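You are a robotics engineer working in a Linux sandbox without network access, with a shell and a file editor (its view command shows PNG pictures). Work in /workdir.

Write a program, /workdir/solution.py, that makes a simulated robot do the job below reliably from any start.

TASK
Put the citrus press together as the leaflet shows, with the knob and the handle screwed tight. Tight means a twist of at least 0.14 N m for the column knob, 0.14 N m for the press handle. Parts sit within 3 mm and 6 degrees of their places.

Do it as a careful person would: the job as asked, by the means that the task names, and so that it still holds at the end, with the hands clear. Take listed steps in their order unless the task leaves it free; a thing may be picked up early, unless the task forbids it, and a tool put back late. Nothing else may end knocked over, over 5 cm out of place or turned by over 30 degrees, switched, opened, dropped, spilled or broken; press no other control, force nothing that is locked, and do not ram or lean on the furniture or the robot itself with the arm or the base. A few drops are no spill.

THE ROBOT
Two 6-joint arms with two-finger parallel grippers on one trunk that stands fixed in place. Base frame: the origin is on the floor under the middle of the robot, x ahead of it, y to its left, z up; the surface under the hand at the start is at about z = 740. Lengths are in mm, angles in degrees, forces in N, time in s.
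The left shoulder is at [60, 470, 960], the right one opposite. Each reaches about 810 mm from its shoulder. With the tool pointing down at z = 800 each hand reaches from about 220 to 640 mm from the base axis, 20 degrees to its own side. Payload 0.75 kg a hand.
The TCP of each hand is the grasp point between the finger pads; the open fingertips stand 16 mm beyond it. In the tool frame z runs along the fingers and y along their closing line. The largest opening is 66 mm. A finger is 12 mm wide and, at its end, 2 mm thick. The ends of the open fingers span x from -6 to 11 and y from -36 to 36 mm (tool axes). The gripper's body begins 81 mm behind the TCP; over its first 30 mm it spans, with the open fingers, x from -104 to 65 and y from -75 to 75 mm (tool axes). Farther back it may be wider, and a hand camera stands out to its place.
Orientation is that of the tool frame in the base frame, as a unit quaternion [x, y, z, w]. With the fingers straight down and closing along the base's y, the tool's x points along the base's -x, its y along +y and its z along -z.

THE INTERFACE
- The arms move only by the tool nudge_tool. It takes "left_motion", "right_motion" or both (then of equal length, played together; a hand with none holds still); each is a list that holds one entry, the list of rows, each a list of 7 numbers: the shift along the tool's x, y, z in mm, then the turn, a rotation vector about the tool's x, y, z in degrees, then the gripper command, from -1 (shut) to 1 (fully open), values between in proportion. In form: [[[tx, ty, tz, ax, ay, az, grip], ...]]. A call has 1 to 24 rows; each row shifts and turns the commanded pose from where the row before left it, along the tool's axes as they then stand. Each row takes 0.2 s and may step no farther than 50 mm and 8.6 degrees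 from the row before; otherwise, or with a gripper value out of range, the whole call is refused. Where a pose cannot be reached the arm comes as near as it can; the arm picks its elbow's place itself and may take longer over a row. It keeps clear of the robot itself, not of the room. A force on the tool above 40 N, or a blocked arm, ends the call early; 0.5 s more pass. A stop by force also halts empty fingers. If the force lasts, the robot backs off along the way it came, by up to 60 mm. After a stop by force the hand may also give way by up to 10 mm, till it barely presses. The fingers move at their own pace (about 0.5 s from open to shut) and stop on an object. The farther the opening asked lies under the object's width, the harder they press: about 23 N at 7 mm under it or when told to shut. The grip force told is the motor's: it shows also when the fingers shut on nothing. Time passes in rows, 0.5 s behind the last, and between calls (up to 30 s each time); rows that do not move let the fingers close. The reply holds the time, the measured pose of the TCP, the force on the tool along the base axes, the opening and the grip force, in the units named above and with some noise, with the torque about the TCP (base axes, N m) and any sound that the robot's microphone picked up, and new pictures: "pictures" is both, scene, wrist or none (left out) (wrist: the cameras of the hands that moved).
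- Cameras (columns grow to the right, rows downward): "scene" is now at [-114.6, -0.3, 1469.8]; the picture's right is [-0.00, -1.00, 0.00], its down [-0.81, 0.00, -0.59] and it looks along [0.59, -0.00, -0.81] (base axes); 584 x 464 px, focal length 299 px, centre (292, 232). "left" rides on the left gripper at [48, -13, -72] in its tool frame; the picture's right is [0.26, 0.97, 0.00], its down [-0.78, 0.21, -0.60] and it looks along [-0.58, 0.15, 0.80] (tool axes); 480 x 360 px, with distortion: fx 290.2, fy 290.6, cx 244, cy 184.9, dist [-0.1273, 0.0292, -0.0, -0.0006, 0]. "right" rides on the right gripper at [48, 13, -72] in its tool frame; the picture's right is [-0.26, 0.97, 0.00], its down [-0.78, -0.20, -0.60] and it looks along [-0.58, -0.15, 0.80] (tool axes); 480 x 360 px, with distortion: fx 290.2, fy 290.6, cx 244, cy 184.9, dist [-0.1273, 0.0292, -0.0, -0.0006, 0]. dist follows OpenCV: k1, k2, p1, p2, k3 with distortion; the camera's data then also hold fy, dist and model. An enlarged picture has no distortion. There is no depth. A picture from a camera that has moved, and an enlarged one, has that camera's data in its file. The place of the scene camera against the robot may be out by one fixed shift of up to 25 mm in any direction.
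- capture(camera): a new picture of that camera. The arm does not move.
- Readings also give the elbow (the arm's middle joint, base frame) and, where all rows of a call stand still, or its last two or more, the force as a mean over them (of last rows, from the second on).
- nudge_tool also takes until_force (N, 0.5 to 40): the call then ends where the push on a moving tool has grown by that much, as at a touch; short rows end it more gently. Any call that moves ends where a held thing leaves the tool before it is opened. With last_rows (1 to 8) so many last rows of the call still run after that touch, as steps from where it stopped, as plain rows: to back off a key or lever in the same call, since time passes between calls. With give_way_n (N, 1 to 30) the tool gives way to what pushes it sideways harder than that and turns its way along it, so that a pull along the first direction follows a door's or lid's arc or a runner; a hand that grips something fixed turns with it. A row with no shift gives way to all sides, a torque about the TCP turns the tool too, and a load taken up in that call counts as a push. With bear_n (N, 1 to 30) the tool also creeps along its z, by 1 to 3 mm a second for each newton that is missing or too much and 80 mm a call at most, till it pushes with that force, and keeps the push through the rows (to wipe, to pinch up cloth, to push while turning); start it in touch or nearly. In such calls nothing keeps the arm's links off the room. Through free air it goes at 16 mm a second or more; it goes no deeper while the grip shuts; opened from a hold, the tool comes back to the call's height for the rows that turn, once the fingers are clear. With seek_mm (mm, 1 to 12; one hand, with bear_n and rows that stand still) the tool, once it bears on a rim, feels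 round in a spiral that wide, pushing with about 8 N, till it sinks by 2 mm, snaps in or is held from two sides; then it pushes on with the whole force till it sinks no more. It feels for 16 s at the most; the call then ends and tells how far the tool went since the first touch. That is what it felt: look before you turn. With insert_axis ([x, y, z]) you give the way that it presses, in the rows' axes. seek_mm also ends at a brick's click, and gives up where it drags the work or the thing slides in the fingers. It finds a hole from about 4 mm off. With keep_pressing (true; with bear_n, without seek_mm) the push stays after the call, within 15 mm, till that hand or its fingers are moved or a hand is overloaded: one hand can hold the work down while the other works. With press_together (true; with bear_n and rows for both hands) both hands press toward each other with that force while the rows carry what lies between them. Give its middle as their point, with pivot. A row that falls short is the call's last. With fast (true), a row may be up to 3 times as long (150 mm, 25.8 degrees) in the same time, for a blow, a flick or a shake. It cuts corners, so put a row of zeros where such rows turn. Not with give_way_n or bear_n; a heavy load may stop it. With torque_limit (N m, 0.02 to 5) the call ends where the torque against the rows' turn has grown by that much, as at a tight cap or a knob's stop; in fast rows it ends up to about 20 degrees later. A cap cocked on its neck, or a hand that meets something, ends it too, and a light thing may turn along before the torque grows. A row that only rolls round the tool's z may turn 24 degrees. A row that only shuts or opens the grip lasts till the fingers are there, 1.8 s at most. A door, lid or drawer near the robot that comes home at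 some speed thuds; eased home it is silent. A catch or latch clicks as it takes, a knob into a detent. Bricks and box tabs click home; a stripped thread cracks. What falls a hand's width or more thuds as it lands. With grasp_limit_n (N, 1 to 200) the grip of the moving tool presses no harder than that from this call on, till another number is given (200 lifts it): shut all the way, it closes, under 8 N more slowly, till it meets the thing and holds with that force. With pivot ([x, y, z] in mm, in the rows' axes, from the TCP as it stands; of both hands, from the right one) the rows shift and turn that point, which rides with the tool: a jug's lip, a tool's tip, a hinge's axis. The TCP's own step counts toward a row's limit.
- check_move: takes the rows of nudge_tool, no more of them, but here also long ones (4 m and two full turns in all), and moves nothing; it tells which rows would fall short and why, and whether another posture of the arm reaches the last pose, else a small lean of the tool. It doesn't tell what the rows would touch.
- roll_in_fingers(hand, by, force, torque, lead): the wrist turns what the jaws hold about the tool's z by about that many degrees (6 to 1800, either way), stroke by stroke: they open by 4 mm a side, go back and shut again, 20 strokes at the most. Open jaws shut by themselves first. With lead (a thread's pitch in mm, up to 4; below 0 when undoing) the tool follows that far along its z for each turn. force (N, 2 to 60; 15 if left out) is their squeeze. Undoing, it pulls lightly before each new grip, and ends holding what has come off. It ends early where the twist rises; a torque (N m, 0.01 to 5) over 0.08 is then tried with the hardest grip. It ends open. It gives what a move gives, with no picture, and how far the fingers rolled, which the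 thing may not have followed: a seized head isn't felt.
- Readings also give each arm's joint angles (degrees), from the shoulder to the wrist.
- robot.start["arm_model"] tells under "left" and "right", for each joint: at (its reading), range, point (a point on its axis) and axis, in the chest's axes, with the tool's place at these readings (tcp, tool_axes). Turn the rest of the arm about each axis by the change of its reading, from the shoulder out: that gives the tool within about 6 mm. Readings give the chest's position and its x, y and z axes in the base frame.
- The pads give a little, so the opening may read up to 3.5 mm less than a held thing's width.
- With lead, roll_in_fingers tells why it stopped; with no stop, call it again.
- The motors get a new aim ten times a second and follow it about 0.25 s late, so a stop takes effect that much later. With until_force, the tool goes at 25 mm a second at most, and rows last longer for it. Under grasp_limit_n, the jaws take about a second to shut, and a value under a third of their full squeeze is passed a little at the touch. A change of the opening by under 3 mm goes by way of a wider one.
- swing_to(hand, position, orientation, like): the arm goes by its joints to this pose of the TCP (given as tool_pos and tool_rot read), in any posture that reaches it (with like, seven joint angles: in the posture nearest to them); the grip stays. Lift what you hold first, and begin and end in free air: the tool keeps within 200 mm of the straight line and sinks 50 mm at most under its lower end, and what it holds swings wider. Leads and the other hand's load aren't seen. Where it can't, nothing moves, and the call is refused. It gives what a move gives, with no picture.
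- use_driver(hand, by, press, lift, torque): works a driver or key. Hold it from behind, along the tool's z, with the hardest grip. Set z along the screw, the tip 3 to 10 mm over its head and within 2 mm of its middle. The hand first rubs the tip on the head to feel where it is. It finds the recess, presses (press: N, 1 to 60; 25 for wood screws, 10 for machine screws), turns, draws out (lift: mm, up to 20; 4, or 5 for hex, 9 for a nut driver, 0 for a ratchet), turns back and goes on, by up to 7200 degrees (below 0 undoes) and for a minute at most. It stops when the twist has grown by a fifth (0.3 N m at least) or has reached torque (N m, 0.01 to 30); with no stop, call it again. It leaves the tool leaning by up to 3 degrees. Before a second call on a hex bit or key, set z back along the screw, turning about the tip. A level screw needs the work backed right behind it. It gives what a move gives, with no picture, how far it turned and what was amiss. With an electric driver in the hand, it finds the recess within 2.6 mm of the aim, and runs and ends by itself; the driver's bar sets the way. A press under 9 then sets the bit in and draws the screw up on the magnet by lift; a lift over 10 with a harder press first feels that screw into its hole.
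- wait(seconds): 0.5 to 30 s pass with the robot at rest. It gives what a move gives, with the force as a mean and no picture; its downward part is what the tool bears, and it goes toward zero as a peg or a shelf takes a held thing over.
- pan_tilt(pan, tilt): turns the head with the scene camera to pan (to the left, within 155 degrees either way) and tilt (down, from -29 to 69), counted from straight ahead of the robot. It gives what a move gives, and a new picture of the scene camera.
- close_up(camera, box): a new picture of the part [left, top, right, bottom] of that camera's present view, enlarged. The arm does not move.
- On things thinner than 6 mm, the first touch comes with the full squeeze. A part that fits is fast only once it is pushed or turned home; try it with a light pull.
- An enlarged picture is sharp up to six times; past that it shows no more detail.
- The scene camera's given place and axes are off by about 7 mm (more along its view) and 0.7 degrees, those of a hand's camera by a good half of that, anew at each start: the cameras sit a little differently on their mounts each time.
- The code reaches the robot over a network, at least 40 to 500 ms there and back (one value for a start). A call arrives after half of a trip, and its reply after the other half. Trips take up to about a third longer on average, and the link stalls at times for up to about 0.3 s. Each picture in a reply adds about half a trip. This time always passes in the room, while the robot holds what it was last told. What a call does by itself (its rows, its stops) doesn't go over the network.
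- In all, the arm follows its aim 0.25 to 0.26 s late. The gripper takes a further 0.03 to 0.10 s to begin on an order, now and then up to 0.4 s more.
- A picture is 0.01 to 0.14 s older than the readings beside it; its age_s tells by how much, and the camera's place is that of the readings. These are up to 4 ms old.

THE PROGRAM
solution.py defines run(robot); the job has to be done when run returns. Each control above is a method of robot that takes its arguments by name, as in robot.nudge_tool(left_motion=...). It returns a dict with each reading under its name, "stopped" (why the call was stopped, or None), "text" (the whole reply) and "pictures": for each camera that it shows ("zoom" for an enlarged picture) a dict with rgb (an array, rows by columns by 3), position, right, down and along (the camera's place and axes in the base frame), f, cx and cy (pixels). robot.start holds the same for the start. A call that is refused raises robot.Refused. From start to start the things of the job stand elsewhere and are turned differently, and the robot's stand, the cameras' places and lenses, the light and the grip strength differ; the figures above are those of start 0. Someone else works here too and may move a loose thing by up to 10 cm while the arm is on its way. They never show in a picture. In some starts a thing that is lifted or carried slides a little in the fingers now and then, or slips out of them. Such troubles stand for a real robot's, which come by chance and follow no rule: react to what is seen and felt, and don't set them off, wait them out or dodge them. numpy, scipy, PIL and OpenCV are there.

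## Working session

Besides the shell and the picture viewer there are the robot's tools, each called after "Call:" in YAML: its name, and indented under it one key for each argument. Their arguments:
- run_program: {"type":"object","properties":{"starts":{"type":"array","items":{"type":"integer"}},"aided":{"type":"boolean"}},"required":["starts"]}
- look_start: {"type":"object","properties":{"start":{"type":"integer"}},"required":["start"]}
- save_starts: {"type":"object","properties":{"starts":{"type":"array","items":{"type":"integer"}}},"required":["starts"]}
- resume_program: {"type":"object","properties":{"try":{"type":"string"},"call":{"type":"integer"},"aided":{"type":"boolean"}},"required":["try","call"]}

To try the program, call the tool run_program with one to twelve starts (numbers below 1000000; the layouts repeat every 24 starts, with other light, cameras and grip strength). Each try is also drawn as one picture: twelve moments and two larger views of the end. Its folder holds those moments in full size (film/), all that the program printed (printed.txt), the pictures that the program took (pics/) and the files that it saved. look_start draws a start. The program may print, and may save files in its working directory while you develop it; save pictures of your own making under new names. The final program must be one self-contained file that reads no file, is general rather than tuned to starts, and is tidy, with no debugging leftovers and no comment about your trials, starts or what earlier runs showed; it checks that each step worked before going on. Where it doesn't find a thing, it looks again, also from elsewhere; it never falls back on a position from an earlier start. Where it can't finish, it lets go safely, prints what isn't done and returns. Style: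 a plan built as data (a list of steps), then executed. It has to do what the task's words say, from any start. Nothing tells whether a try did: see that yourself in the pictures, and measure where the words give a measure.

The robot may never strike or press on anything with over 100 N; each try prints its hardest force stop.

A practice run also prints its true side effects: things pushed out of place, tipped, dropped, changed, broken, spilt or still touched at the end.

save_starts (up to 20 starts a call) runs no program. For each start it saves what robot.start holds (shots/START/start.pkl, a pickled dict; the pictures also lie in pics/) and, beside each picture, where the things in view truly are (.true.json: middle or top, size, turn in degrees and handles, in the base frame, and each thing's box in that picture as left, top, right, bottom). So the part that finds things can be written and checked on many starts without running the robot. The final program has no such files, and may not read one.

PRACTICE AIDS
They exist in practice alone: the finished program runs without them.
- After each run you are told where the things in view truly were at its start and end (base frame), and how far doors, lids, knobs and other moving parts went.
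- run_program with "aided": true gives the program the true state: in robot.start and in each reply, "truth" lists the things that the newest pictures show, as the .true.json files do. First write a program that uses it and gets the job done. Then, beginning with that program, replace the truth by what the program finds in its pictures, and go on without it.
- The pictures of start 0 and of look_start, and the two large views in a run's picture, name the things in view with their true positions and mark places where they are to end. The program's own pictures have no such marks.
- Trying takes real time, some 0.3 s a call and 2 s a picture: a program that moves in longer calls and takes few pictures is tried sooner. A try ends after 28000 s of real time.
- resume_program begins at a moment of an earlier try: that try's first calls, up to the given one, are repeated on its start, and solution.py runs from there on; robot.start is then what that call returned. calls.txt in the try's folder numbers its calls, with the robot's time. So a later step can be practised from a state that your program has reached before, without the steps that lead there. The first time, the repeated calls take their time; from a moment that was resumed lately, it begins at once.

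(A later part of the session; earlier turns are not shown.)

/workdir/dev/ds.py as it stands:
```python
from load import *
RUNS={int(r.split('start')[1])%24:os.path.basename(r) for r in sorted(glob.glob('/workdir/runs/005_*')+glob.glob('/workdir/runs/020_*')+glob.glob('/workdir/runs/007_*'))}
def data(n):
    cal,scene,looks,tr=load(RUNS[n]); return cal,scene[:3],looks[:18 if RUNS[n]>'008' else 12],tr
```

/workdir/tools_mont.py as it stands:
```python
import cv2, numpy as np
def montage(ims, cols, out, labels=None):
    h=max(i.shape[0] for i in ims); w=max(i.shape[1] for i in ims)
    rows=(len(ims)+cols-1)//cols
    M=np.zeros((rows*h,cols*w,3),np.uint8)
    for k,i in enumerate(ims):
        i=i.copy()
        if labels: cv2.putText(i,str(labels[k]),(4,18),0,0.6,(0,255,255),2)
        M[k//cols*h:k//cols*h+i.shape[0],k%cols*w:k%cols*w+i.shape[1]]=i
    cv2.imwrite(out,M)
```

```bash
cd /workdir; cat src/70_work.py src/75_job.py
```

```text
# ---------------------------------------------------------------- handling

# Where to try the mouth of a hole, one place after the other.
PROBES = [(0, 0), (0, 0), (1.5, 0), (-1.5, 0), (0, 1.5), (0, -1.5), (0, 0), (2, 2), (-2, -2), (2, -2), (-2, 2)]
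# How a thing may have slid in the fingers, in the tool's axes.
SLIDES = np.array([*about("y", np.array([-24, -12, 12, 24])), *shift(x=np.array([-7, 7])), *shift(z=np.array([-7, 7]))])
SWINGS = about("y", np.r_[-84:-30:12, 36:90:12])
SINKS = shift(z=-np.arange(14, 60, 14))     # and how far down, in the room
PITCH, SEATED = 1.25, 2.0   # of the threads, and how high a part may seem to stand that is screwed down
NUDGES = (6, 10, 14, 18)    # where a tightening stroke halts to read the torque
LIGHT, EASY = 4.5, 8.0      # grip limits for running a nut down, and for a part that binds
FIRM = 830.0                # grip limit for tightening, times the part's width; it slips before the press turns


class Fitter(Bench):
    """Picks parts up, puts them in their places and screws them tight."""

    def __init__(self, rig):
        super().__init__(rig)
        self.grips = {}         # side -> the grip that the hand has, or is about to take
        self.free_at = {}       # side -> height of the tool from which its load is free, while it is not
        self.started = set()    # the parts that have begun to take their thread
        self.done = set()       # the parts that were last seen to be as the leaflet has them
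        self.exposed = None     # the step of the loose part that lies on top

    def place(self, step):
        return self.things[step.on].pose @ shift(*step.at)

    def misfit(self, step):
        """Shift and turn by which a part is off its place, in that place's axes."""
        part = PARTS[step.part]
        twists = to_twist(inverse(self.place(step)) @ self.where(self.things[step.part]) @ inverse(part.alike))
        twist = twists[np.linalg.norm(twists[:, 3:], axis=1).argmin()]
        return twist * [1, 1, 1, 1, 1, part.turns < ROUND]

    def plan(self, step):
        """The holds at both ends of the first carry that brings a part toward its place."""
        part, thing = PARTS[step.part], self.things[step.part]
        self.park(*SIDES)
        spaces = {side: self.space(side, step.part) for side in SIDES}
        off = self.misfit(step)
        start = Stance(thing.pose, step.rise - off[2]) if np.hypot(*off[:2]) < 15 else Stance(thing.pose)
        goal = Stance(self.place(step) @ shift(z=step.thread), step.rise - step.thread, fussy=True)
        holds, cost = Holds(part, part.grips, [start, goal], spaces).carries()
        if cost > 3:
            rests, leans = (free_stances(part, ways, self.table, self.others(step.part))
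                            for ways in (part.rests, part.leans))
            holds, cost = Holds(part, part.grips, [start, goal, *rests], spaces).carries()
            if leans and not holds and thing.pose[2, 2] < 0:
                holds, cost = Holds(part, part.grips, [start, *leans, *rests], spaces).carries(len(leans))
        if holds is None:
            raise Trouble(f"no hand has room to bring the {step.part} to its place")
        note_plan(step, holds, cost)
        return holds[0], None if holds[1].stance is goal else holds[1].stance

    def approach(self, thing, hold):
        """Bring the open hand before a thing, and make sure that it is still there."""
        self.tried[hold.side, thing.name].append(hold.postures[0])
        self.park(other(hold.side))
        self.arms[hold.side].fingers(hold.grip.opening)
        self.travel(hold.side, hold.postures[0])
        views, before = [self.rig.look(hold.side), self.close_up("scene", thing)], self.middle(thing)
        score = self.refit(thing, views, (3, 1, 1, 3), [thing.pose])
        note("approach moved", self.middle(thing) - before)
        if score < CLEAR or np.linalg.norm(self.middle(thing) - before) > 8:
            raise Trouble(f"the {thing.name} is not where it was")
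        self.grips[hold.side] = hold.grip

    def pick(self, thing, hold):
        """Grip a thing and lift it clear."""
        arm = self.arms[hold.side]
        self.approach(thing, hold)
        tool = thing.pose @ hold.turn @ hold.grip.pose
        arm.reach(tool @ shift(z=-BACK / 2), within=1.5)
        arm.reach(tool, within=1.2)
        note("at grip", to_twist(inverse(tool) @ arm.pose))
        arm.fingers(0)
        note("gap", arm.gap, hold.grip.width)
        if not hold.grip.feels_right(arm.gap):
            raise Trouble(f"the {thing.name} is not between the fingers")
        gripped = inverse(arm.pose) @ thing.pose
        thing.pose, thing.holder = gripped, hold.side
        self.free_at[hold.side] = arm.pose[2, 3] + hold.stance.rise
        self.fell.pop(thing.name, None)
        if not self.lift(thing) or np.linalg.norm(move(thing.pose - gripped, thing.mesh.middle)) > 10:
            if thing.name not in self.mounted:
                self.lower(thing, tool @ thing.pose)
                raise Trouble(f"the {thing.name} slid in the fingers")

    def lift(self, thing):
        """Bring a gripped thing straight up till it is free; tells whether it can then be made out in the fingers."""
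        side, arm = thing.holder, self.arms[thing.holder]
        if side in self.free_at and arm.gap > SHUT:
            if not self.slide(thing, self.free_at[side] - arm.pose[2, 3]):
                self.let_go(side)
                raise Trouble(f"the {thing.name} does not come free")
            del self.free_at[side]
            arm.fingers(0)
        return self.see_in_hand(thing, PARTS[thing.name].spins)

    def see_in_hand(self, thing, spins=(0,)):
        """Measure a held thing anew; tells whether it could be made out. A hand that has lost it is opened."""
        side, arm, before = thing.holder, self.arms[thing.holder], thing.pose
        views = [self.rig.look(side), self.close_up("scene", thing)]
        if arm.gap < SHUT:
            self.fell[thing.name] = self.middle(thing)
            del self.things[thing.name]
            self.let_go(side)
            raise Trouble(f"the {thing.name} is not in the hand")
        near = [*SLIDES @ before, *before @ about("z", np.array(spins[1:]))]
        far = [*SWINGS @ before, *inverse(arm.pose) @ SINKS @ arm.pose @ before]
        for enough, starts in ((0.5, []), (FAIR, near), (CLEAR, far)):
            if self.refit(thing, views, (3, 3, 4, 5), [thing.pose, *starts], (16, 8, 4, 2)) > enough:
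                note("in hand", to_twist(thing.pose @ inverse(before)))
                return True
        thing.pose = before
        return False

    def guide(self, thing, goal, stride=10.0, learn=True):
        """Move a held thing straight to a pose; returns by how much it stays off."""
        arm = self.arms[thing.holder]
        arm.follow(arm.line(goal @ inverse(thing.pose), stride), learn)
        return self.middle(thing) - move(goal, thing.mesh.middle)

    def slide(self, thing, by, start=None):
        """Lead a held thing straight up or down, giving way to what guides it; tells whether it went.

        Where it binds on the press, an easy grip lets it line itself up.
        """
        goal = self.where(thing) if start is None else start
        count = int(abs(by) / 45) + 1
        for _ in range(count):
            goal = shift(z=by / count) @ goal
            off = self.guide(thing, goal, 8, learn=False)
            note("slide", off)
            if thing.name in self.mounted and off[2] * -np.sign(by) > 6:
                self.arms[thing.holder].fingers(0, EASY)
                off = self.guide(thing, goal, 8, learn=False)
                note("eased", off)
            if abs(off[2]) > 15:
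                return False
            goal = shift(*off[:2] / 2) @ goal
        return True

    def centre(self, thing, seat):
        """Set a held part down on a seat that leaves it play, again and again till it lies in the middle."""
        aside = np.zeros(2)
        for within in (0.5, 0.6, 0.7, 0.8, 1.0, 1.2):
            self.guide(thing, shift(*aside, 4) @ seat, learn=False)
            miss = aside + self.guide(thing, shift(*aside, -2.5) @ seat, 4, learn=False)[:2]
            note("centre", miss, (self.middle(thing) - move(seat, thing.mesh.middle))[2].round(1))
            if np.hypot(*miss) < within:
                return
            aside = np.clip(aside - 0.6 * miss, -1.5, 1.5)

    def let_go(self, side):
        """Open a hand and draw it back from what it was at."""
        arm, thing = self.arms[side], self.held(side)
        arm.relax()
        if thing:
            thing.pose, thing.holder = self.where(thing), None
        self.free_at.pop(side, None)
        arm.fingers(self.grips.pop(side).opening)
        arm.follow(arm.line(arm.pose @ shift(z=-BACK)))

    def bring(self, thing, stances):
        """Carry a held thing to over the best of some stances, and tell the hold there."""
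        side = thing.holder
        self.park(other(side))
        for _ in range(3):
            grip = replace(self.grips[side], pose=inverse(thing.pose))
            hold = Holds(PARTS[thing.name], [grip], stances, {side: self.space(side, thing.name)}).cheapest()
            if hold is None:
                raise Trouble(f"the hand has no room to put the {thing.name} down")
            note("bring", hold.postures[4], hold.postures[-1])
            self.travel(side, hold.postures[-1])
            self.see_in_hand(thing)
            if np.abs(to_twist(thing.pose @ grip.pose)).max() < 5:
                self.free_at[side] = self.arms[side].pose[2, 3]
                return hold
        raise Trouble(f"the {thing.name} keeps sliding in the fingers")

    def lower(self, thing, goal):
        """Lower a held thing toward a pose till it meets something, and let go."""
        for height in (36, 22, 10, -3):
            if self.guide(thing, shift(z=height) @ goal, 4, learn=False)[2] > 6:
                break
        self.fell[thing.name] = self.middle(thing)
        self.let_go(thing.holder)

    def set_down(self, thing, stances):
        """Put a held thing on the table."""
        self.mounted.pop(thing.name, None)
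        hold = self.bring(thing, stances)
        self.lower(thing, hold.stance.pose @ hold.turn)
        thing.pose = shift(z=TABLE - move(thing.pose, thing.mesh.hull)[:, 2].min()) @ thing.pose

    def sight(self, step, cameras, reaches=(4, 2)):
        """Measure a part together with the thing that it goes on, and tell how well the pictures bear it out."""
        thing, support = self.things[step.part], self.things[step.on]
        point, span = self.middle(thing) - [0, 0, 15], 1.7 * thing.mesh.radius + 60
        views = [self.rig.look(camera, point, span) for camera in cameras]
        if thing.holder:
            views.append(self.rig.look(thing.holder))
        doubts = {thing: doubt(self.where(thing), 3, 3, 3, 5),
                  support: doubt(support.pose, 2, 1, 0.3, 1.5 if step.thread else 0.3)}
        note_before(doubts)
        edges = fit(doubts, views, self.things.values(), reaches)
        self.carry_along(but=doubts)
        note_fit(self, list(doubts), views, "sight", self.misfit(step))
        return min(likeness(edges[thing]), 2 * likeness(edges[support]))

    def mount(self, step):
        """Put a held part in its place under the eye of the other hand, and let go."""
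        thing = self.things[step.part]
        self.mounted[step.part] = self.mounted.get(step.on, np.eye(4)) @ shift(*step.at)
        hold = self.bring(thing, [Stance(self.place(step) @ shift(z=step.thread), step.rise - step.thread)])
        arm, watcher = self.arms[hold.side], other(hold.side)
        self.tried[hold.side, step.part].append(hold.postures[0])
        sweep = [piece for q in hold.postures for piece in arm_pieces(arm.chain.frames(q), OPEN)]
        watching = self.watch(watcher, move(self.place(step), [0, 0, step.mouth + 15]), 20, sweep)
        cameras = ["scene", watcher] if watching else ["scene"]

        def over(height, aside=(0, 0)):
            return self.place(step) @ shift(*aside, height) @ hold.turn

        if self.sight(step, cameras, (16, 8, 4, 2)) < CLEAR:
            raise Trouble(f"the {step.part} or its place does not look as it should")
        depth = max(step.mouth - 9, step.thread - 3)
        for aside in PROBES:
            self.guide(thing, over(step.mouth + 8, aside))
            self.sight(step, cameras, (8, 4, 2))
            _ = self.guide(thing, over(step.mouth + 4, aside))
            note("aim", _)
            _ = self.guide(thing, over(depth, aside), 4, learn=False)
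            note("entry", _)
            self.sight(step, cameras, (8, 4, 2))
            if self.misfit(step)[2] < max(depth + 4.5, step.thread + 2.5):
                break
        else:
            raise Trouble(f"the {step.part} does not go on")
        if step.loose:
            self.centre(thing, over(0))
        elif not step.thread and not self.slide(thing, -3 - depth, over(depth)):
            raise Trouble(f"the {step.part} jams")
        self.tried[hold.side, step.part].pop()
        self.let_go(hold.side)
        return cameras

    def sits(self, step, cameras):
        """Whether the pictures show a part in its place; one that is to be screwed may stand higher by its thread."""
        score = self.sight(step, cameras, (12, 6, 3, 2))
        off = self.misfit(step)
        return (score > CLEAR and np.hypot(*off[:2]) < 2.4 and -3 < off[2] < step.thread + 2.5
                and np.linalg.norm(off[3:]) < 4.5)

    def stroke(self, step, hold, stops, force):
        """Grip a part, turn it clockwise from stop to stop, open and go back; returns the torque at each stop."""
        arm, place = self.arms[hold.side], self.place(step)
        centre = shift(*self.things[step.part].pose[:3, 3] - place[:3, 3]) @ place @ hold.turn
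        if np.linalg.norm((arm.pose - centre @ hold.grip.pose)[:3, 3] * [1, 1, 0.5]) > 1.3:
            arm.reach(centre @ hold.grip.pose, within=1.3)
        if force:
            arm.fingers(0, force)
            if not hold.grip.feels_right(arm.gap):
                raise Trouble(f"the {step.part} is not between the fingers")
        path, torques = [arm.chain.solve(centre @ hold.grip.pose, arm.joints)], []
        for start, end in itertools.pairwise([0, *stops]):
            done = len(path)
            for angle in np.linspace(start, end, int((end - start) / 7) + 3)[1:]:
                path.append(arm.chain.solve(centre @ about("z", -angle) @ hold.grip.pose, path[-1]))
            if not np.isfinite(path).all():
                raise Trouble(f"the {hold.side} arm cannot reach")
            arm.follow(path[done:], learn=False, strained=True)
            torques.append(arm.torque[2])
        note("stroke", force, arm.gap, (arm.pose - arm.chain.tool(path[-1]))[:3, 3], np.round(100 * np.array(torques)))
        arm.fingers(hold.grip.opening)
        arm.follow(path[-2::-1])
        return np.array(torques)

    def height(self, step, cameras):
        """How far a part that is being screwed down still stands over its place."""
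        if self.sight(step, cameras, (16, 8, 4, 2)) < CLEAR:
            raise Trouble(f"the {step.part} does not look as it should")
        return self.misfit(step)[2]

    def tighten(self, step, hold, cameras):
        """Turn a seated part on in short, firm strokes; tells whether it bore the twist in two of them running.

        The joints' friction shows in the torque, so a stroke with open fingers is taken off.
        """
        borne = 0
        for _ in range(6):
            idle = self.stroke(step, hold, NUDGES, 0)
            twists = self.stroke(step, hold, NUDGES, FIRM / hold.grip.width) - idle
            note("twists", np.round(100 * twists))
            borne = borne + 1 if np.median(twists[1:]) > 1.15 * step.twist else 0
            if self.height(step, cameras) < SEATED and borne > 1:
                return True
        return False

    def screw(self, step):
        """Run a part down its thread, with a grip too light to shift the press, and tighten it."""
        thing = self.things[step.part]
        self.park(*SIDES)
        spaces = {side: self.space(side, step.part) for side in SIDES}
        hold, arc = plan_strokes(PARTS[step.part], self.place(step) @ shift(z=step.thread / 2), spaces)
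        note_plan(step, [hold], arc)
        arm, watcher = self.arms[hold.side], other(hold.side)
        self.approach(thing, hold)
        sweep = [piece for q in hold.postures[::3] for piece in arm_pieces(arm.chain.frames(q), OPEN)]
        cameras = ["scene", hold.side] + [watcher] * self.watch(watcher, self.middle(thing), 15, sweep)
        self.started.add(step.part)
        force, height = LIGHT, self.height(step, cameras)
        for _ in range(12):
            for _ in range(0, 360, arc):
                self.stroke(step, hold, [arc], force)
            before, height = height, self.height(step, cameras)
            if before - height < PITCH / 2.5:
                note_state(self, step.part + "_down")
                if height < SEATED and self.tighten(step, hold, cameras):
                    self.let_go(hold.side)
                    return
                force = min(force + 2, 2 * LIGHT)
        raise Trouble(f"the {step.part} does not come tight")

    def recover(self):
        """Get both hands clear after a trouble; a part that is still held stays in the hand."""
        for side, arm in self.arms.items():
            try:
                arm.swing(arm.joints)
                if self.held(side):
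                    self.lift(self.held(side))
                elif side in self.grips:
                    self.let_go(side)
            except Trouble as trouble:
                print(f"Also, {trouble}.")

    def put_aside(self, thing):
        """Put a held thing down on a free spot: as it rests best or, if need be, as it hangs in the hand."""
        part, (x, y, z) = PARTS[thing.name], self.where(thing)[2, :3]
        as_held = [np.degrees([np.arccos(np.clip(z, -1, 1)), np.arctan2(-y, -x)])]
        self.set_down(thing, [stance for rests, cost in ((part.rests, 0), (part.leans, 4), (as_held, 8))
                              for stance in free_stances(part, rests, self.table, self.others(thing.name), cost)])

    def see_at_place(self, step):
        """Look whether a part that was brought to its place is there; returns the cameras that show it."""
        thing, place = self.things[step.part], self.place(step)
        point = move(place, thing.mesh.middle)
        cameras = self.look_across(point, thing.mesh.radius)
        views = [self.rig.look(camera, point, 2.2 * thing.mesh.radius + 70) for camera in cameras]
        starts = [place @ shift(z=height) @ about("z", spin)
                  for height in np.linspace(0, min(step.mouth, 48), 5) for spin in PARTS[step.part].spins]
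        if self.refit(thing, views, (4, 4, 6, 6), starts) > FAIR:
            return cameras
        self.fell.setdefault(step.part, point + [0, 0, step.rise])
        self.started.discard(step.part)
        del self.mounted[step.part], self.things[step.part]
        raise Trouble(f"the {step.part} is not at its place")

    def mend_below(self, name):
        """Where a part has fallen near the loose one that lies on top, see to it that this still sits."""
        step = self.exposed
        if step and name in self.fell and np.hypot(*(self.fell[name] - self.place(step)[:3, 3])[:2]) < 170:
            self.exposed = None
            self.done.remove(step.part)
            self.do(step, 5)
            self.locate(name)

    def fit_part(self, step):
        """One try at bringing a part from where it is to its place; tells whether it sits there."""
        if not self.held():
            if step.part in self.mounted:
                self.things.setdefault(step.part, Thing(step.part, self.place(step)))
            self.survey()
            if step.part not in self.mounted:
                self.locate(step.part)
                self.mend_below(step.part)
            elif self.sits(step, self.see_at_place(step)) or step.part in self.started:
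                return True
            take, halfway = self.plan(step)
            self.pick(self.things[step.part], take)
            if halfway:
                self.set_down(self.things[step.part], [halfway])
                return False
        return self.sits(step, self.mount(step))

    def do(self, step, tries=12):
        """Carry out one step, trying again after each trouble; tells whether it worked.

        A part that has stayed in the hand through two troubles is put down and gripped anew.
        """
        troubles = 0
        for _ in range(tries):
            try:
                if troubles > 1:
                    troubles = 0
                    self.put_aside(self.held())
                if self.fit_part(step):
                    note_state(self, step.part + "_on")
                    if step.twist:
                        self.screw(step)
                        note_state(self, step.part + "_tight")
                    self.done.add(step.part)
                    self.exposed = step if step.loose else self.exposed
                    return True
            except (Trouble, ValueError) as trouble:
                print(f"With the {step.part}: {trouble}.")
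                note_trouble(self, step, trouble)
                self.recover()
                troubles = troubles + 1 if self.held() else 0
        self.stand_down()
        return False

    def stand_down(self):
        """Put down what is still held, and bring the hands clear."""
        for _ in range(3):
            try:
                if self.held():
                    self.put_aside(self.held())
                self.park(*SIDES)
                return
            except Trouble as trouble:
                print(f"While clearing up: {trouble}.")
                self.recover()


# ---------------------------------------------------------------- the job

@dataclass
class Step:
    """A part, the thing it goes on, and its place in that thing's axes."""

    part: str
    on: str
    at: tuple
    mouth: float            # how far above its place the part begins to be guided
    rise: float             # how far above its place it is free
    loose: bool = False     # whether it has play there
    thread: float = 0.0     # how far it is screwed down
    twist: float = 0.0      # and how tight, in N m


PLAN = [
    Step("sleeve", "base", (0, 0, 16), 240, 264),
    Step("cup", "base", (SPAN, 0, 16), 3, 40, loose=True),
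    Step("bracket", "base", (0, 0, 106), 150, 174),
    Step("funnel", "bracket", (SPAN, 0, -26), 14, 48, loose=True),
    Step("strainer", "bracket", (SPAN - 0.3, 0, 12.6), 14, 36, loose=True),
    Step("spring", "base", (0, 0, 134), 122, 146),
    Step("head", "base", (0, 0, 209), 47, 71),
    Step("knob", "head", (-0.6, 0, 46.2), STUD, 30, thread=7.5, twist=0.14),
    Step("handle", "head", (84.8, 0, 44.4), STUD, 30, thread=5.3, twist=0.14),
]


def run(robot):
    fitter = Fitter(Rig(robot))
    if fitter.get_ready():
        note_state(fitter, "start")
        for step in PLAN:
            if not fitter.do(step):
                break
        fitter.stand_down()
    missing = [step.part for step in PLAN if step.part not in fitter.done]
    print(f"Not done: {', '.join(missing)}." if missing else "The press is put together.")
```

```bash
cd /workdir; cat dev/devtools.py dev/full.py dev/r1.py dev/mc.py dev/res.sh dev/res.py dev/n.sh dev/ed.py; cat dev/dry.py
```

```text
# ======== dev tools
import pickle, time, traceback, os
np.set_printoptions(precision=1,suppress=True,linewidth=190)
LOG=[]; SHEETS=[]; START=[]; CALLS=[0]; NOTEFILE=[]; BEFORE={}; T0=time.time()
class Rec:
    def __init__(s,robot):
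        s._r=robot; s.start=robot.start; s.Refused=robot.Refused; s._f=open('log.stream','wb'); s._keep('start',{},robot.start)
    def _keep(s,name,k,r):
        pickle.dump((name,k,r),s._f); s._f.flush(); LOG.append((name,k,r if name in('start','pan_tilt') else {a:b for a,b in r.items() if a in('t','truth')}))
    def __getattr__(s,name):
        def f(**k):
            try: r=getattr(s._r,name)(**k)
            except s.Refused as e: note('REFUSED',name,e); raise
            s._keep(name,k,r); CALLS[0]+=1
            if r.get('stopped') or r.get('sound'): note('!!',name,r.get('stopped'),r.get('sound')); pass
            return r
        return f
_print=print
def print(*a,**k):
    if not str(a[0]).startswith(("With","Also")): _print(*a,**k)
    if LOG: note('PRINT',*a)
def now(): return next(r['t'] for _,_,r in LOG[::-1] if 't' in r)
def note(*a):
    if not LOG: return
    if not NOTEFILE: NOTEFILE.append(open('notes.txt','w'))
    _print(f'{CALLS[0]} {now():.0f}s',*a,file=NOTEFILE[0],flush=True)
def truth():
    t={}
    for _,_,r in LOG:
        for x in r.get('truth',[]): t[x['name']]=x
    return t
NAMES={'press base':'base','juice cup':'cup','spacer sleeve':'sleeve','ring bracket':'bracket','juice funnel':'funnel','strainer cone':'strainer','coil spring':'spring','press head':'head','column knob':'knob','press handle':'handle','drying ring':'drying ring','peg board':'peg board'}
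def from_truth(tr):
    out={}
    for k,t in tr.items():
        if k=='leaflet': out[k]=Thing(k,shift(*t['centre'][:2],TABLE)@about('z',t['yaw']+90)@shift(-95))
        if k not in NAMES: continue
        n=NAMES[k]; yaw=t['yaw']-(90 if n in('base','bracket','head','peg board') else 0)+(90 if n=='peg board' else 0)
        out[n]=Thing(n,shift(*t['centre'])@about('z',yaw)@about('y',t.get('tilt',0))@shift(*-SHAPES[n].middle))
    return out
def draw(edges,size=460,gamma=.7,focus=None,pad=1.3):
    v=edges[0].view; P=np.concatenate([e.pixels for e in edges]) if focus is None else focus
    if len(P)<2: P=np.array([[0,0],v.size])
    c=(P.min(0)+P.max(0))/2; r=max((P.max(0)-P.min(0)).max()/2*pad,40); k=size/2/r; M=np.array([[k,0,size/2-k*c[0]],[0,k,size/2-k*c[1]]])
    im=cv2.warpAffine((255*(v.rgb[...,::-1]/255.)**gamma).astype(np.uint8),M,(size,size),flags=cv2.INTER_CUBIC)
    for e in edges:
        for p,ss in zip(e.pixels,e.support()): cv2.circle(im,tuple(np.round((M[:,:2]@p+M[:,2])*8).astype(int).tolist()),7,(0,255,255) if ss>.4 else (255,0,255),-1,cv2.LINE_AA,3)
    return im
def sheet(ims,cols,name):
    ims=list(ims)+[np.zeros_like(ims[0])]*(-len(ims)%cols); cv2.imwrite(name,np.vstack([np.hstack(ims[i:i+cols]) for i in range(0,len(ims),cols)]))
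def note_before(doubts):
    BEFORE.clear(); BEFORE.update({t.name:t.pose for t in doubts})
def note_fit(b,things,views,label,extra):
    if not LOG: return
    E=[[Edges(v,v.pose,t.mesh,t.where(v),screens(v,b.others(t.name)),2,300) for t in things] for v in views]
    if label=='sight':
        d=[np.r_[move(t.pose,t.mesh.middle)-move(BEFORE[t.name],t.mesh.middle),np.linalg.norm(to_twist(inverse(BEFORE[t.name])@t.pose)[3:])] for t in things]; extra=f'{extra} moved {d[0]} {d[1]}'
    note(label,things[0].name,extra,'like',*['/'.join(f'{100*likeness([e[i]]):.0f}' for e in E) for i in range(len(things))])
    for j,e in enumerate(E):
        im=draw(e,400); cv2.putText(im,f'{CALLS[0]} {label} {things[0].name} {views[j].side}',(4,16),0,.5,(0,255,0),1); cv2.imwrite(f'fit_{CALLS[0]:04d}_{j}.jpg',im)
def note_survey(b,clues):
    note('survey',' '.join(f'{k[:4]}{t.score*100:.0f}'+(f'T{angle_between(t.pose[:3,2],np.array([0,0,1.])):.0f}' if t.pose[2,2]<.99 else '') for k,t in b.things.items() if k not in b.mounted),'missing',[k for k in LOOKS if k not in b.things],f'cpu {time.process_time():.0f} real {time.time()-T0:.0f}')
def note_plan(step,holds,cost):
    note('PLAN',step.part,*[f'{h.side[0].upper()}{angle_between(h.grip.pose[:3,2],np.array([0,0,-1.])):.0f}w{h.grip.width:.0f}' for h in holds[::2]],f'{cost:.1f}',holds[0].postures[min(4,len(holds[0].postures)-1)])
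SEEN=[]
def note_trouble(b,step,trouble):
    SEEN.append((step.part,str(trouble))); note('trace',' < '.join(f.name for f in traceback.extract_tb(trouble.__traceback__)[::-1]))
    if SEEN.count(SEEN[-1])>=4: raise RuntimeError('same trouble 4 times')
def note_state(b,name):
    while os.path.exists(f'state_{name}.pkl'): name+='+'
    rig=b.rig; lens=[r['pictures']['scene'] for m,_,r in LOG if m=='pan_tilt'] or START[1:]
    d={k:v for k,v in b.__dict__.items() if k not in('rig','arms','things','table','grips','exposed')}
    pickle.dump(dict(errors=rig.calibration.errors,start={k:v for k,v in START[0].items() if k!='truth'},n=CALLS[0],things={k:(t.name,t.pose,t.holder,t.score) for k,t in b.things.items()},
        arms={s:(a.aim,a.opening,a.learnt) for s,a in rig.arms.items()},lens=lens[-1],rest=d,table=b.table.sides,grips={s:g.__dict__ for s,g in b.grips.items()}),open(f'state_{name}.pkl','wb'))
    note('STATE',name)
def restore(robot,state):
    d=pickle.load(open(state,'rb')); START.extend([d['start'],d['lens']]); first=robot.start; robot.start=d['start']; CALLS[0]=d['n']
    rig=Rig(robot); rig.calibration.assume(d['errors']); rig.lenses['scene']=View(d['lens'])
    for s,a in rig.arms.items(): a.aim,a.opening,a.learnt=d['arms'][s]
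    b=Fitter(rig); b.things={k:Thing(*v) for k,v in d['things'].items()}; b.__dict__.update(d['rest']); b.table=Outline.__new__(Outline); b.table.sides=d['table']; b.grips={s:Grip(**g) for s,g in d['grips'].items()}
    return b
def resume(robot,state):
    b=restore(robot,state); b.rig.call('wait',seconds=.5); return b
def guarded(f):
    def run(robot):
        rec=Rec(robot)
        try: f(rec)
        except Exception: note(traceback.format_exc()); print(traceback.format_exc()[-200:])
        note(f'END cpu {time.process_time():.0f} real {time.time()-T0:.0f} rss {__import__("resource").getrusage(0).ru_maxrss//1024}')
    return run
_run=run
@guarded
def run(robot):
    START.append(robot.start); _run(robot)
from load import *
def bench(run,state):
    LOG=getlog(run); b=restore(Fake(LOG[0][2]),f'/workdir/runs/{run}/state_{state}.pkl')
    for n,k,r in LOG[:CALLS[0]+1]:
        if 'left_tool_pos' in r:
            for a in b.arms.values(): a.read(r)
    return b
if __name__=='__main__':
    b=bench('025_start14','c103'); b.park=lambda *a:None
    h,_=b.plan(PLAN[0]); print(h.postures); sp=b.space(h.side); q=h.postures[0]; a=b.arms[h.side]
    print(a.joints,sp.room(q,56,None,40),sp.room(a.joints,56,None,40)); print(a.chain.tool(q)); print({k:b.middle(t) for k,t in b.things.items()})
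    for p in joint_way(a.joints,q)[::3]: print(p,np.array(sp.room(p,56,None,40)))
"""planner coverage: mc.py mode seed n   (mode: moved | fallen)"""
from t25 import *
import lib
def d(h): T=h.grip.pose; return f'{h.side[0].upper()}{angle_between(T[:3,2],np.array([0,0,-1.])):.0f}w{h.grip.width:.0f}'
CACHE={}
def layout(n):
    if n not in CACHE:
        f=f'../tmp/lay{n}.pkl'
        if not os.path.exists(f):
            cal,scene,looks,tr=data(n); st={k:v for k,v in getlog(RUNS[n])[0][2].items()}; pickle.dump((st,cal.errors,table_outline(scene).sides),open(f,'wb'))
        CACHE[n]=pickle.load(open(f,'rb'))
    st,err,sides=CACHE[n]; rig=Rig(Fake(st)); rig.calibration.assume(err); b=Fitter(rig); b.table=Outline.__new__(Outline); b.table.sides=sides
    for a in b.arms.values(): a.reading=PARK-a.offsets
    b.park=lambda *a:None
    b.things={k:Thing(k,p) for k,p in pickle.load(open(f'../tmp/found{n}.pkl','rb')).items()}
    if n==18: b.things['knob'].pose=shift(395,-163,TABLE)@SHAPES['knob'].resting(180)
    return b
def case(mode,seed):
    rng=np.random.default_rng(seed); n=rng.choice([k for k in range(24) if k!=22]); b=layout(n); k=seed%9; step=PLAN[k]
    for s in PLAN[:k]: b.things[s.part].pose=b.place(s)
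    th=b.things[step.part]; mid=b.middle(th); tree=cKDTree(np.concatenate([move(t.pose,t.mesh.skin) for t in b.others(step.part)]))
    for _ in range(500):
        a=rng.uniform(0,360); r=rng.uniform(30,100) if mode=='moved' else rng.uniform(0,110)
        rests=LOOKS[step.part].rests; rest=rests[rng.integers(len(rests))]
        at=shift(*mid[:2]+r*np.array([np.cos(np.radians(a)),np.sin(np.radians(a))]),TABLE)
        if mode=='moved':
            pose=at@about('z',rng.uniform(-20,20))@shift(-mid[0],-mid[1],-move(th.pose,th.mesh.hull)[:,2].min())@th.pose
            if step.part=='funnel' and th.pose[2,2]>.99: pose=at@about('z',rng.uniform(0,360))@th.mesh.resting(37)
        else: pose=at@about('z',rng.uniform(0,360))@th.mesh.resting(*rest)
        P=move(pose,th.mesh.skin)
        if tree.query(P)[0].min()>(15 if mode=='moved' else 3) and b.table.margin(P).min()>0 and all(Outline(move(t.pose,t.mesh.hull)).margin(move(pose,th.mesh.middle))<0 for t in b.others(step.part)): break
    else: return None
    th.pose=pose; return n,b,step
if __name__=='__main__':
    mode=sys.argv[1]; seeds=range(*map(int,sys.argv[2].split(':'))) if ':' in sys.argv[2] else map(int,sys.argv[2].split(','))
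    for seed in seeds:
        c=case(mode,seed)
        if not c: continue
        n,b,step=c; th=b.things[step.part]; t=time.time(); got=[]
        lib.note_plan=lambda step,holds,cost: got.append(','.join(d(h) for h in holds[::2])+f' {cost:.1f}')
        try: b.plan(step)
        except Trouble: got.append('NONE')
        print(mode,seed,'L',n,step.part,b.middle(th)[:2].round(0),'T%.0f'%angle_between(th.pose[:3,2],np.array([0,0,1.])),got[0],f'{time.time()-t:.0f}s',flush=True)
#!/bin/bash
# usage: res.sh run state firstpart
cd /workdir; sed "s#STATEFILE#/workdir/runs/$1/state_$2.pkl#; s#FIRSTPART#$3#" dev/res.py > tmp/res.py; ./build.sh tmp/res.py; grep "STATE $2" runs/$1/notes.txt
STATE,FIRST='STATEFILE','FIRSTPART'
@guarded
def run(robot):
    b=resume(robot,STATE); pass
    names=[s.part for s in PLAN]
    for step in PLAN[names.index(FIRST):]: b.do(step)
    b.stand_down(); print('done')
#!/bin/bash
# usage: n.sh run from to  -> notes between call numbers
awk -v a=${2:-0} -v b=${3:-99999} '$1>=a && $1<=b' /workdir/runs/$1/notes.txt | sed 's/np.float64(\([^)]*\))/\1/g; s/  */ /g' | cut -c1-${4:-170}
import glob
def sub(f,a,b):
    f=glob.glob(f'/workdir/src/{f}*')[0]; s=open(f).read(); assert s.count(a)==1,(f,a,s.count(a)); open(f,'w').write(s.replace(a,b))
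def between(f,a,z,b):
    f=glob.glob(f'/workdir/src/{f}*')[0]; s=open(f).read(); assert s.count(a)==1,(f,a,s.count(a)); i=s.index(a); j=s.index(z,i+1) if z else len(s); open(f,'w').write(s[:i]+b+s[j:])
"""run the present solution.py against a log till the calls part ways"""
import sys,importlib.util,os
spec=importlib.util.spec_from_file_location('sol','/workdir/solution.py'); S=importlib.util.module_from_spec(spec); sys.modules['sol']=S; spec.loader.exec_module(S)
from load import getlog
L=getlog(sys.argv[1]); N=int(sys.argv[2])
class Stop(BaseException): pass
class R:
    class Refused(Exception): pass
    start=L[0][2]; i=0
    def __getattr__(s,name):
        def f(**k):
            if s.i>=N or s.i+1>=len(L) or L[s.i+1][0]!=name: print('parted at',s.i,name); raise Stop
            s.i+=1; return L[s.i][2]
        return f
os.system('rm -rf /workdir/tmp/rep'); os.makedirs('/workdir/tmp/rep'); os.chdir('/workdir/tmp/rep')
try: S.run(R())
except Stop: pass
```

```bash
cd /workdir; ls runs/034_start46 runs/034_start45; du -sh runs; df -h . | tail -1; for r in 031 033; do ls -d runs/${r}_*; done; grep "PRINT\|INJECT\|PLAN" runs/034_start46/notes.txt | cut -c1-220
```

```text
runs/034_start45:
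calls.txt
film.png
fit_0110_0.jpg
fit_0110_1.jpg
fit_0121_0.jpg
fit_0121_1.jpg
fit_0132_0.jpg
fit_0132_1.jpg
fit_0138_0.jpg
fit_0138_1.jpg
fit_0145_0.jpg
fit_0145_1.jpg
fit_0145_2.jpg
fit_0150_0.jpg
fit_0150_1.jpg
fit_0150_2.jpg
fit_0156_0.jpg
fit_0156_1.jpg
fit_0156_2.jpg
fit_0168_0.jpg
fit_0168_1.jpg
fit_0184_0.jpg
fit_0184_1.jpg
fit_0193_0.jpg
fit_0193_1.jpg
fit_0205_0.jpg
fit_0205_1.jpg
fit_0210_0.jpg
fit_0210_1.jpg
fit_0218_0.jpg
fit_0218_1.jpg
fit_0218_2.jpg
fit_0223_0.jpg
fit_0223_1.jpg
fit_0223_2.jpg
fit_0229_0.jpg
fit_0229_1.jpg
fit_0229_2.jpg
fit_0243_0.jpg
fit_0243_1.jpg
fit_0259_0.jpg
fit_0259_1.jpg
fit_0268_0.jpg
fit_0268_1.jpg
fit_0277_0.jpg
fit_0277_1.jpg
fit_0282_0.jpg
fit_0282_1.jpg
fit_0302_0.jpg
fit_0302_1.jpg
fit_0311_0.jpg
fit_0311_1.jpg
fit_0339_0.jpg
fit_0339_1.jpg
fit_0350_0.jpg
fit_0350_1.jpg
fit_0359_0.jpg
fit_0359_1.jpg
fit_0384_0.jpg
fit_0384_1.jpg
fit_0399_0.jpg
fit_0399_1.jpg
fit_0409_0.jpg
fit_0409_1.jpg
fit_0418_0.jpg
fit_0418_1.jpg
fit_0430_0.jpg
fit_0430_1.jpg
fit_0432_0.jpg
fit_0432_1.jpg
fit_0442_0.jpg
fit_0442_1.jpg
fit_0450_0.jpg
fit_0450_1.jpg
fit_0462_0.jpg
fit_0462_1.jpg
fit_0468_0.jpg
fit_0468_1.jpg
fit_0487_0.jpg
fit_0487_1.jpg
fit_0496_0.jpg
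fit_0496_1.jpg
fit_0505_0.jpg
fit_0505_1.jpg
fit_0515_0.jpg
fit_0515_1.jpg
fit_0539_0.jpg
fit_0539_1.jpg
fit_0548_0.jpg
fit_0548_1.jpg
fit_0557_0.jpg
fit_0557_1.jpg
fit_0567_0.jpg
fit_0567_1.jpg
fit_0591_0.jpg
fit_0591_1.jpg
fit_0600_0.jpg
fit_0600_1.jpg
fit_0609_0.jpg
fit_0609_1.jpg
fit_0618_0.jpg
fit_0618_1.jpg
fit_0641_0.jpg
fit_0641_1.jpg
fit_0650_0.jpg
fit_0650_1.jpg
fit_0659_0.jpg
fit_0659_1.jpg
fit_0669_0.jpg
fit_0669_1.jpg
notes.txt
printed.txt
solution.py
state_cup_on+.pkl
state_cup_on.pkl
state_failed.pkl
state_sleeve_on.pkl
state_start.pkl

runs/034_start46:
calls.txt
film.png
fit_0111_0.jpg
fit_0111_1.jpg
fit_0120_0.jpg
fit_0120_1.jpg
fit_0131_0.jpg
fit_0131_1.jpg
fit_0137_0.jpg
fit_0137_1.jpg
fit_0145_0.jpg
fit_0145_1.jpg
fit_0145_2.jpg
fit_0150_0.jpg
fit_0150_1.jpg
fit_0150_2.jpg
fit_0156_0.jpg
fit_0156_1.jpg
fit_0156_2.jpg
fit_0161_0.jpg
fit_0161_1.jpg
fit_0161_2.jpg
fit_0167_0.jpg
fit_0167_1.jpg
fit_0167_2.jpg
fit_0172_0.jpg
fit_0172_1.jpg
fit_0172_2.jpg
fit_0178_0.jpg
fit_0178_1.jpg
fit_0178_2.jpg
fit_0190_0.jpg
fit_0190_1.jpg
fit_0205_0.jpg
fit_0205_1.jpg
fit_0214_0.jpg
fit_0214_1.jpg
fit_0224_0.jpg
fit_0224_1.jpg
fit_0230_0.jpg
fit_0230_1.jpg
fit_0235_0.jpg
fit_0235_1.jpg
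fit_0243_0.jpg
fit_0243_1.jpg
fit_0243_2.jpg
fit_0248_0.jpg
fit_0248_1.jpg
fit_0248_2.jpg
fit_0254_0.jpg
fit_0254_1.jpg
fit_0254_2.jpg
fit_0266_0.jpg
fit_0266_1.jpg
fit_0283_0.jpg
fit_0283_1.jpg
fit_0299_0.jpg
fit_0299_1.jpg
fit_0315_0.jpg
fit_0315_1.jpg
fit_0331_0.jpg
fit_0331_1.jpg
notes.txt
printed.txt
solution.py
state_cup_on.pkl
state_failed.pkl
state_sleeve_on.pkl
state_start.pkl
3.0G	runs
/dev/vda        252G  4.7G   77G   6% /
runs/031_start0
runs/031_start1
runs/031_start11
runs/031_start14
runs/031_start17
runs/031_start18
runs/031_start23
runs/031_start3
runs/031_start5
runs/031_start7
runs/031_start8
runs/031_start9
runs/033_start50
runs/033_start52
runs/033_start54
runs/033_start58
runs/033_start60
runs/033_start61
runs/033_start63
runs/033_start64
runs/033_start67
runs/033_start68
runs/033_start69
runs/033_start70
113 258s PLAN sleeve L60w36 0.2 [  16.5   50.5   84.8   87.7   47.5 -125.9]
207 411s PLAN cup L24w57 0.3 [ 33.4  46.   75.7 -13.1  79.4 152.5]
286 542s PRINT With the bracket: no hand has room to bring the bracket to its place.
302 576s PRINT With the bracket: no hand has room to bring the bracket to its place.
318 605s PRINT With the bracket: no hand has room to bring the bracket to its place.
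334 635s PRINT With the bracket: no hand has room to bring the bracket to its place.
334 635s PRINT Giving up: same trouble 4 times
334 635s PRINT Not done: ['bracket', 'funnel', 'strainer', 'spring', 'head', 'knob', 'handle']
```

```bash
cd /workdir; find runs -name "log.*" | xargs ls -la | awk '{print $5,$9}' | head -80; cat dev/load.py; cat dev/t25.py | head -30; ls tmp | head -150; ls shots | head -40
```

```text
35550922 runs/004_start0/log.pkl
12246646 runs/005_start25/log.pkl
12245519 runs/005_start26/log.pkl
12244078 runs/005_start27/log.pkl
12245887 runs/005_start28/log.pkl
13060098 runs/005_start34/log.pkl
13062536 runs/005_start35/log.pkl
13066915 runs/005_start38/log.pkl
12245229 runs/005_start40/log.pkl
13066349 runs/005_start42/log.pkl
13057958 runs/005_start47/log.pkl
21315771 runs/006_start0/log.pkl
28268388 runs/007_start0/log.pkl
13278483 runs/008_start0/log.pkl
14667928 runs/009_start0/log.pkl
22976454 runs/010_start0/log.pkl
2193711 runs/012_start0/log.pkl
5983637 runs/013_start0/log.pkl
35391223 runs/014_start0/log.pkl
13380371 runs/015_start0/log.pkl
7006310 runs/016_start0/log.pkl
11091411 runs/017_start0/log.pkl
17067809 runs/018_start0/log.pkl
18539922 runs/019_start0/log.pkl
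14818661 runs/020_start12/log.pkl
14813971 runs/020_start13/log.pkl
14811757 runs/020_start15/log.pkl
14812965 runs/020_start17/log.pkl
14807447 runs/020_start19/log.pkl
14804892 runs/020_start20/log.pkl
14812833 runs/020_start21/log.pkl
14835743 runs/020_start5/log.pkl
14815217 runs/020_start6/log.pkl
14811087 runs/020_start7/log.pkl
14814553 runs/020_start8/log.pkl
14835437 runs/020_start9/log.pkl
21142 runs/022_start3/log.pkl
5646 runs/023_start3/log.pkl
44303 runs/024_start3/log.pkl
8591780 runs/027_start1/log.stream
32922572 runs/030_start17/log.stream
15626360 runs/032_start50/log.stream
15623050 runs/032_start52/log.stream
15615504 runs/032_start54/log.stream
15621561 runs/032_start58/log.stream
15624589 runs/032_start60/log.stream
15629648 runs/032_start61/log.stream
15619517 runs/032_start63/log.stream
15621682 runs/032_start64/log.stream
15623322 runs/032_start67/log.stream
15630132 runs/032_start68/log.stream
15619910 runs/032_start69/log.stream
15622228 runs/032_start70/log.stream
import pickle,sys,time,os,glob
sys.path.insert(0,'/workdir/dev'); sys.path.insert(0,'/workdir')
from lib import *
from tools_mont import montage
np.set_printoptions(precision=2,suppress=True,linewidth=170)
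class Fake:
    def __init__(s,start): s.start=start
def getlog(run):
    f=(glob.glob(f'/workdir/runs/{run}/log.*') or glob.glob(f'/workdir/runs/{run}*/log.*'))[0]; h=open(f,'rb')
    if f.endswith('pkl'): return pickle.load(h)
    out=[]
    while h.peek(1): out.append(pickle.load(h))
    return out
def load(run,calibrate=True):
    LOG=getlog(run); run=os.path.basename(glob.glob(f'/workdir/runs/{run}*')[0])
    rig=Rig(Fake(LOG[0][2])); cal=rig.calibration
    scene=[];looks=[];truth={}
    for i,(n,k,r) in enumerate(LOG):
        if 'left_tool_pos' in r:
            for a in rig.arms.values(): a.read(r)
        for t in r.get('truth',[]): truth.setdefault(t['name'],t)
        if n=='start': continue
        for cam,p in r.get('pictures',{}).items():
            v=View(p); v.index=i; v.kind=cam
            if cam=='zoom': cam=k['camera']
            if cam!='scene': looks.append(v)
            elif v.kind=='zoom': scene.append(v)
            rig.placed(v,cam)
    f=f'/workdir/runs/{run}/cal.npy'
    if calibrate and os.path.exists(f): cal.assume(np.load(f))
    elif calibrate:
        t=time.time(); g=cal.adjust(scene[:3],looks[:50] if run.startswith('004') else looks[:12 if run<'008' else 16]); np.save(f,cal.errors); print(run,g,round(time.time()-t,1),'s')
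    for v in scene+looks: cal.place(v)
    return cal,scene,looks,truth
def trace(run,side):
    """per call: commanded joints per row and reading after"""
    LOG=getlog(run); rig=Rig(Fake(LOG[0][2])); a=rig.arms[side]; aim=a.reading; out=[]
    for i,(n,k,r) in enumerate(LOG):
        aims=None
        if n=='swing_to' and k['hand']==side: aim=np.array(k['like'])[JOINTS]; aims=[aim]
        if n=='nudge_tool' and side+'_motion' in k:
            aims=[]
            for row in k[side+'_motion'][0]: aim=a.told_chain.solve(a.told_chain.tool(aim)@from_twist(row[:6]),aim); aims.append(aim)
        if 'left_tool_pos' in r: a.read(r); out.append((i,n,r['t'],aims,aim,a.reading,r))
    return out
def gam(v,g=.7): return (255*(v.rgb[...,::-1]/255.)**g).astype(np.uint8)
from ds import *
def full_view(n,cal,scene):
    L=getlog(RUNS[n]); full=[View(r['pictures']['scene']) for m,k,r in L if m=='pan_tilt'][-1]; full.hands=scene[0].hands; return cal.place(full)
if __name__=='__main__':
  ims=[]
  for n in (1,9,10,18):
    cal,scene,looks,tr=data(n)
    for v in scene[1:]:
        t=time.time(); c=Clues(v); im=gam(v)//2
        for k,col in (('steel',(255,120,0)),('green',(0,255,0)),('black',(255,0,255)),('wood',(0,255,255)),('brown',(0,0,255))): im[c.paints[k]]=col
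        ims.append(im)
    print(time.time()-t,c.scale)
  montage([cv2.resize(i,None,fx=.66,fy=.66,interpolation=cv2.INTER_AREA) for i in ims],4,'../tmp/a.png')
B.pkl
D.pkl
a.png
a.txt
allp.txt
b.png
b.txt
bak
found0.pkl
found1.pkl
found10.pkl
found11.pkl
found12.pkl
found13.pkl
found14.pkl
found15.pkl
found16.pkl
found17.pkl
found18.pkl
found19.pkl
found2.pkl
found20.pkl
found21.pkl
found23.pkl
found3.pkl
found4.pkl
found5.pkl
found6.pkl
found7.pkl
found8.pkl
found9.pkl
knobs.pkl
lay0.pkl
lay1.pkl
lay10.pkl
lay11.pkl
lay12.pkl
lay13.pkl
lay14.pkl
lay15.pkl
lay16.pkl
lay17.pkl
lay18.pkl
lay19.pkl
lay2.pkl
lay20.pkl
lay21.pkl
lay23.pkl
lay3.pkl
lay4.pkl
lay5.pkl
lay6.pkl
lay7.pkl
lay8.pkl
lay9.pkl
m0.png
m1.png
o1
o2
old
pairs.pkl
rep
res.py
t.py
truth.txt
0
1
10
11
12
13
14
15
16
17
18
19
2
20
21
22
23
3
4
5
6
7
8
9
```

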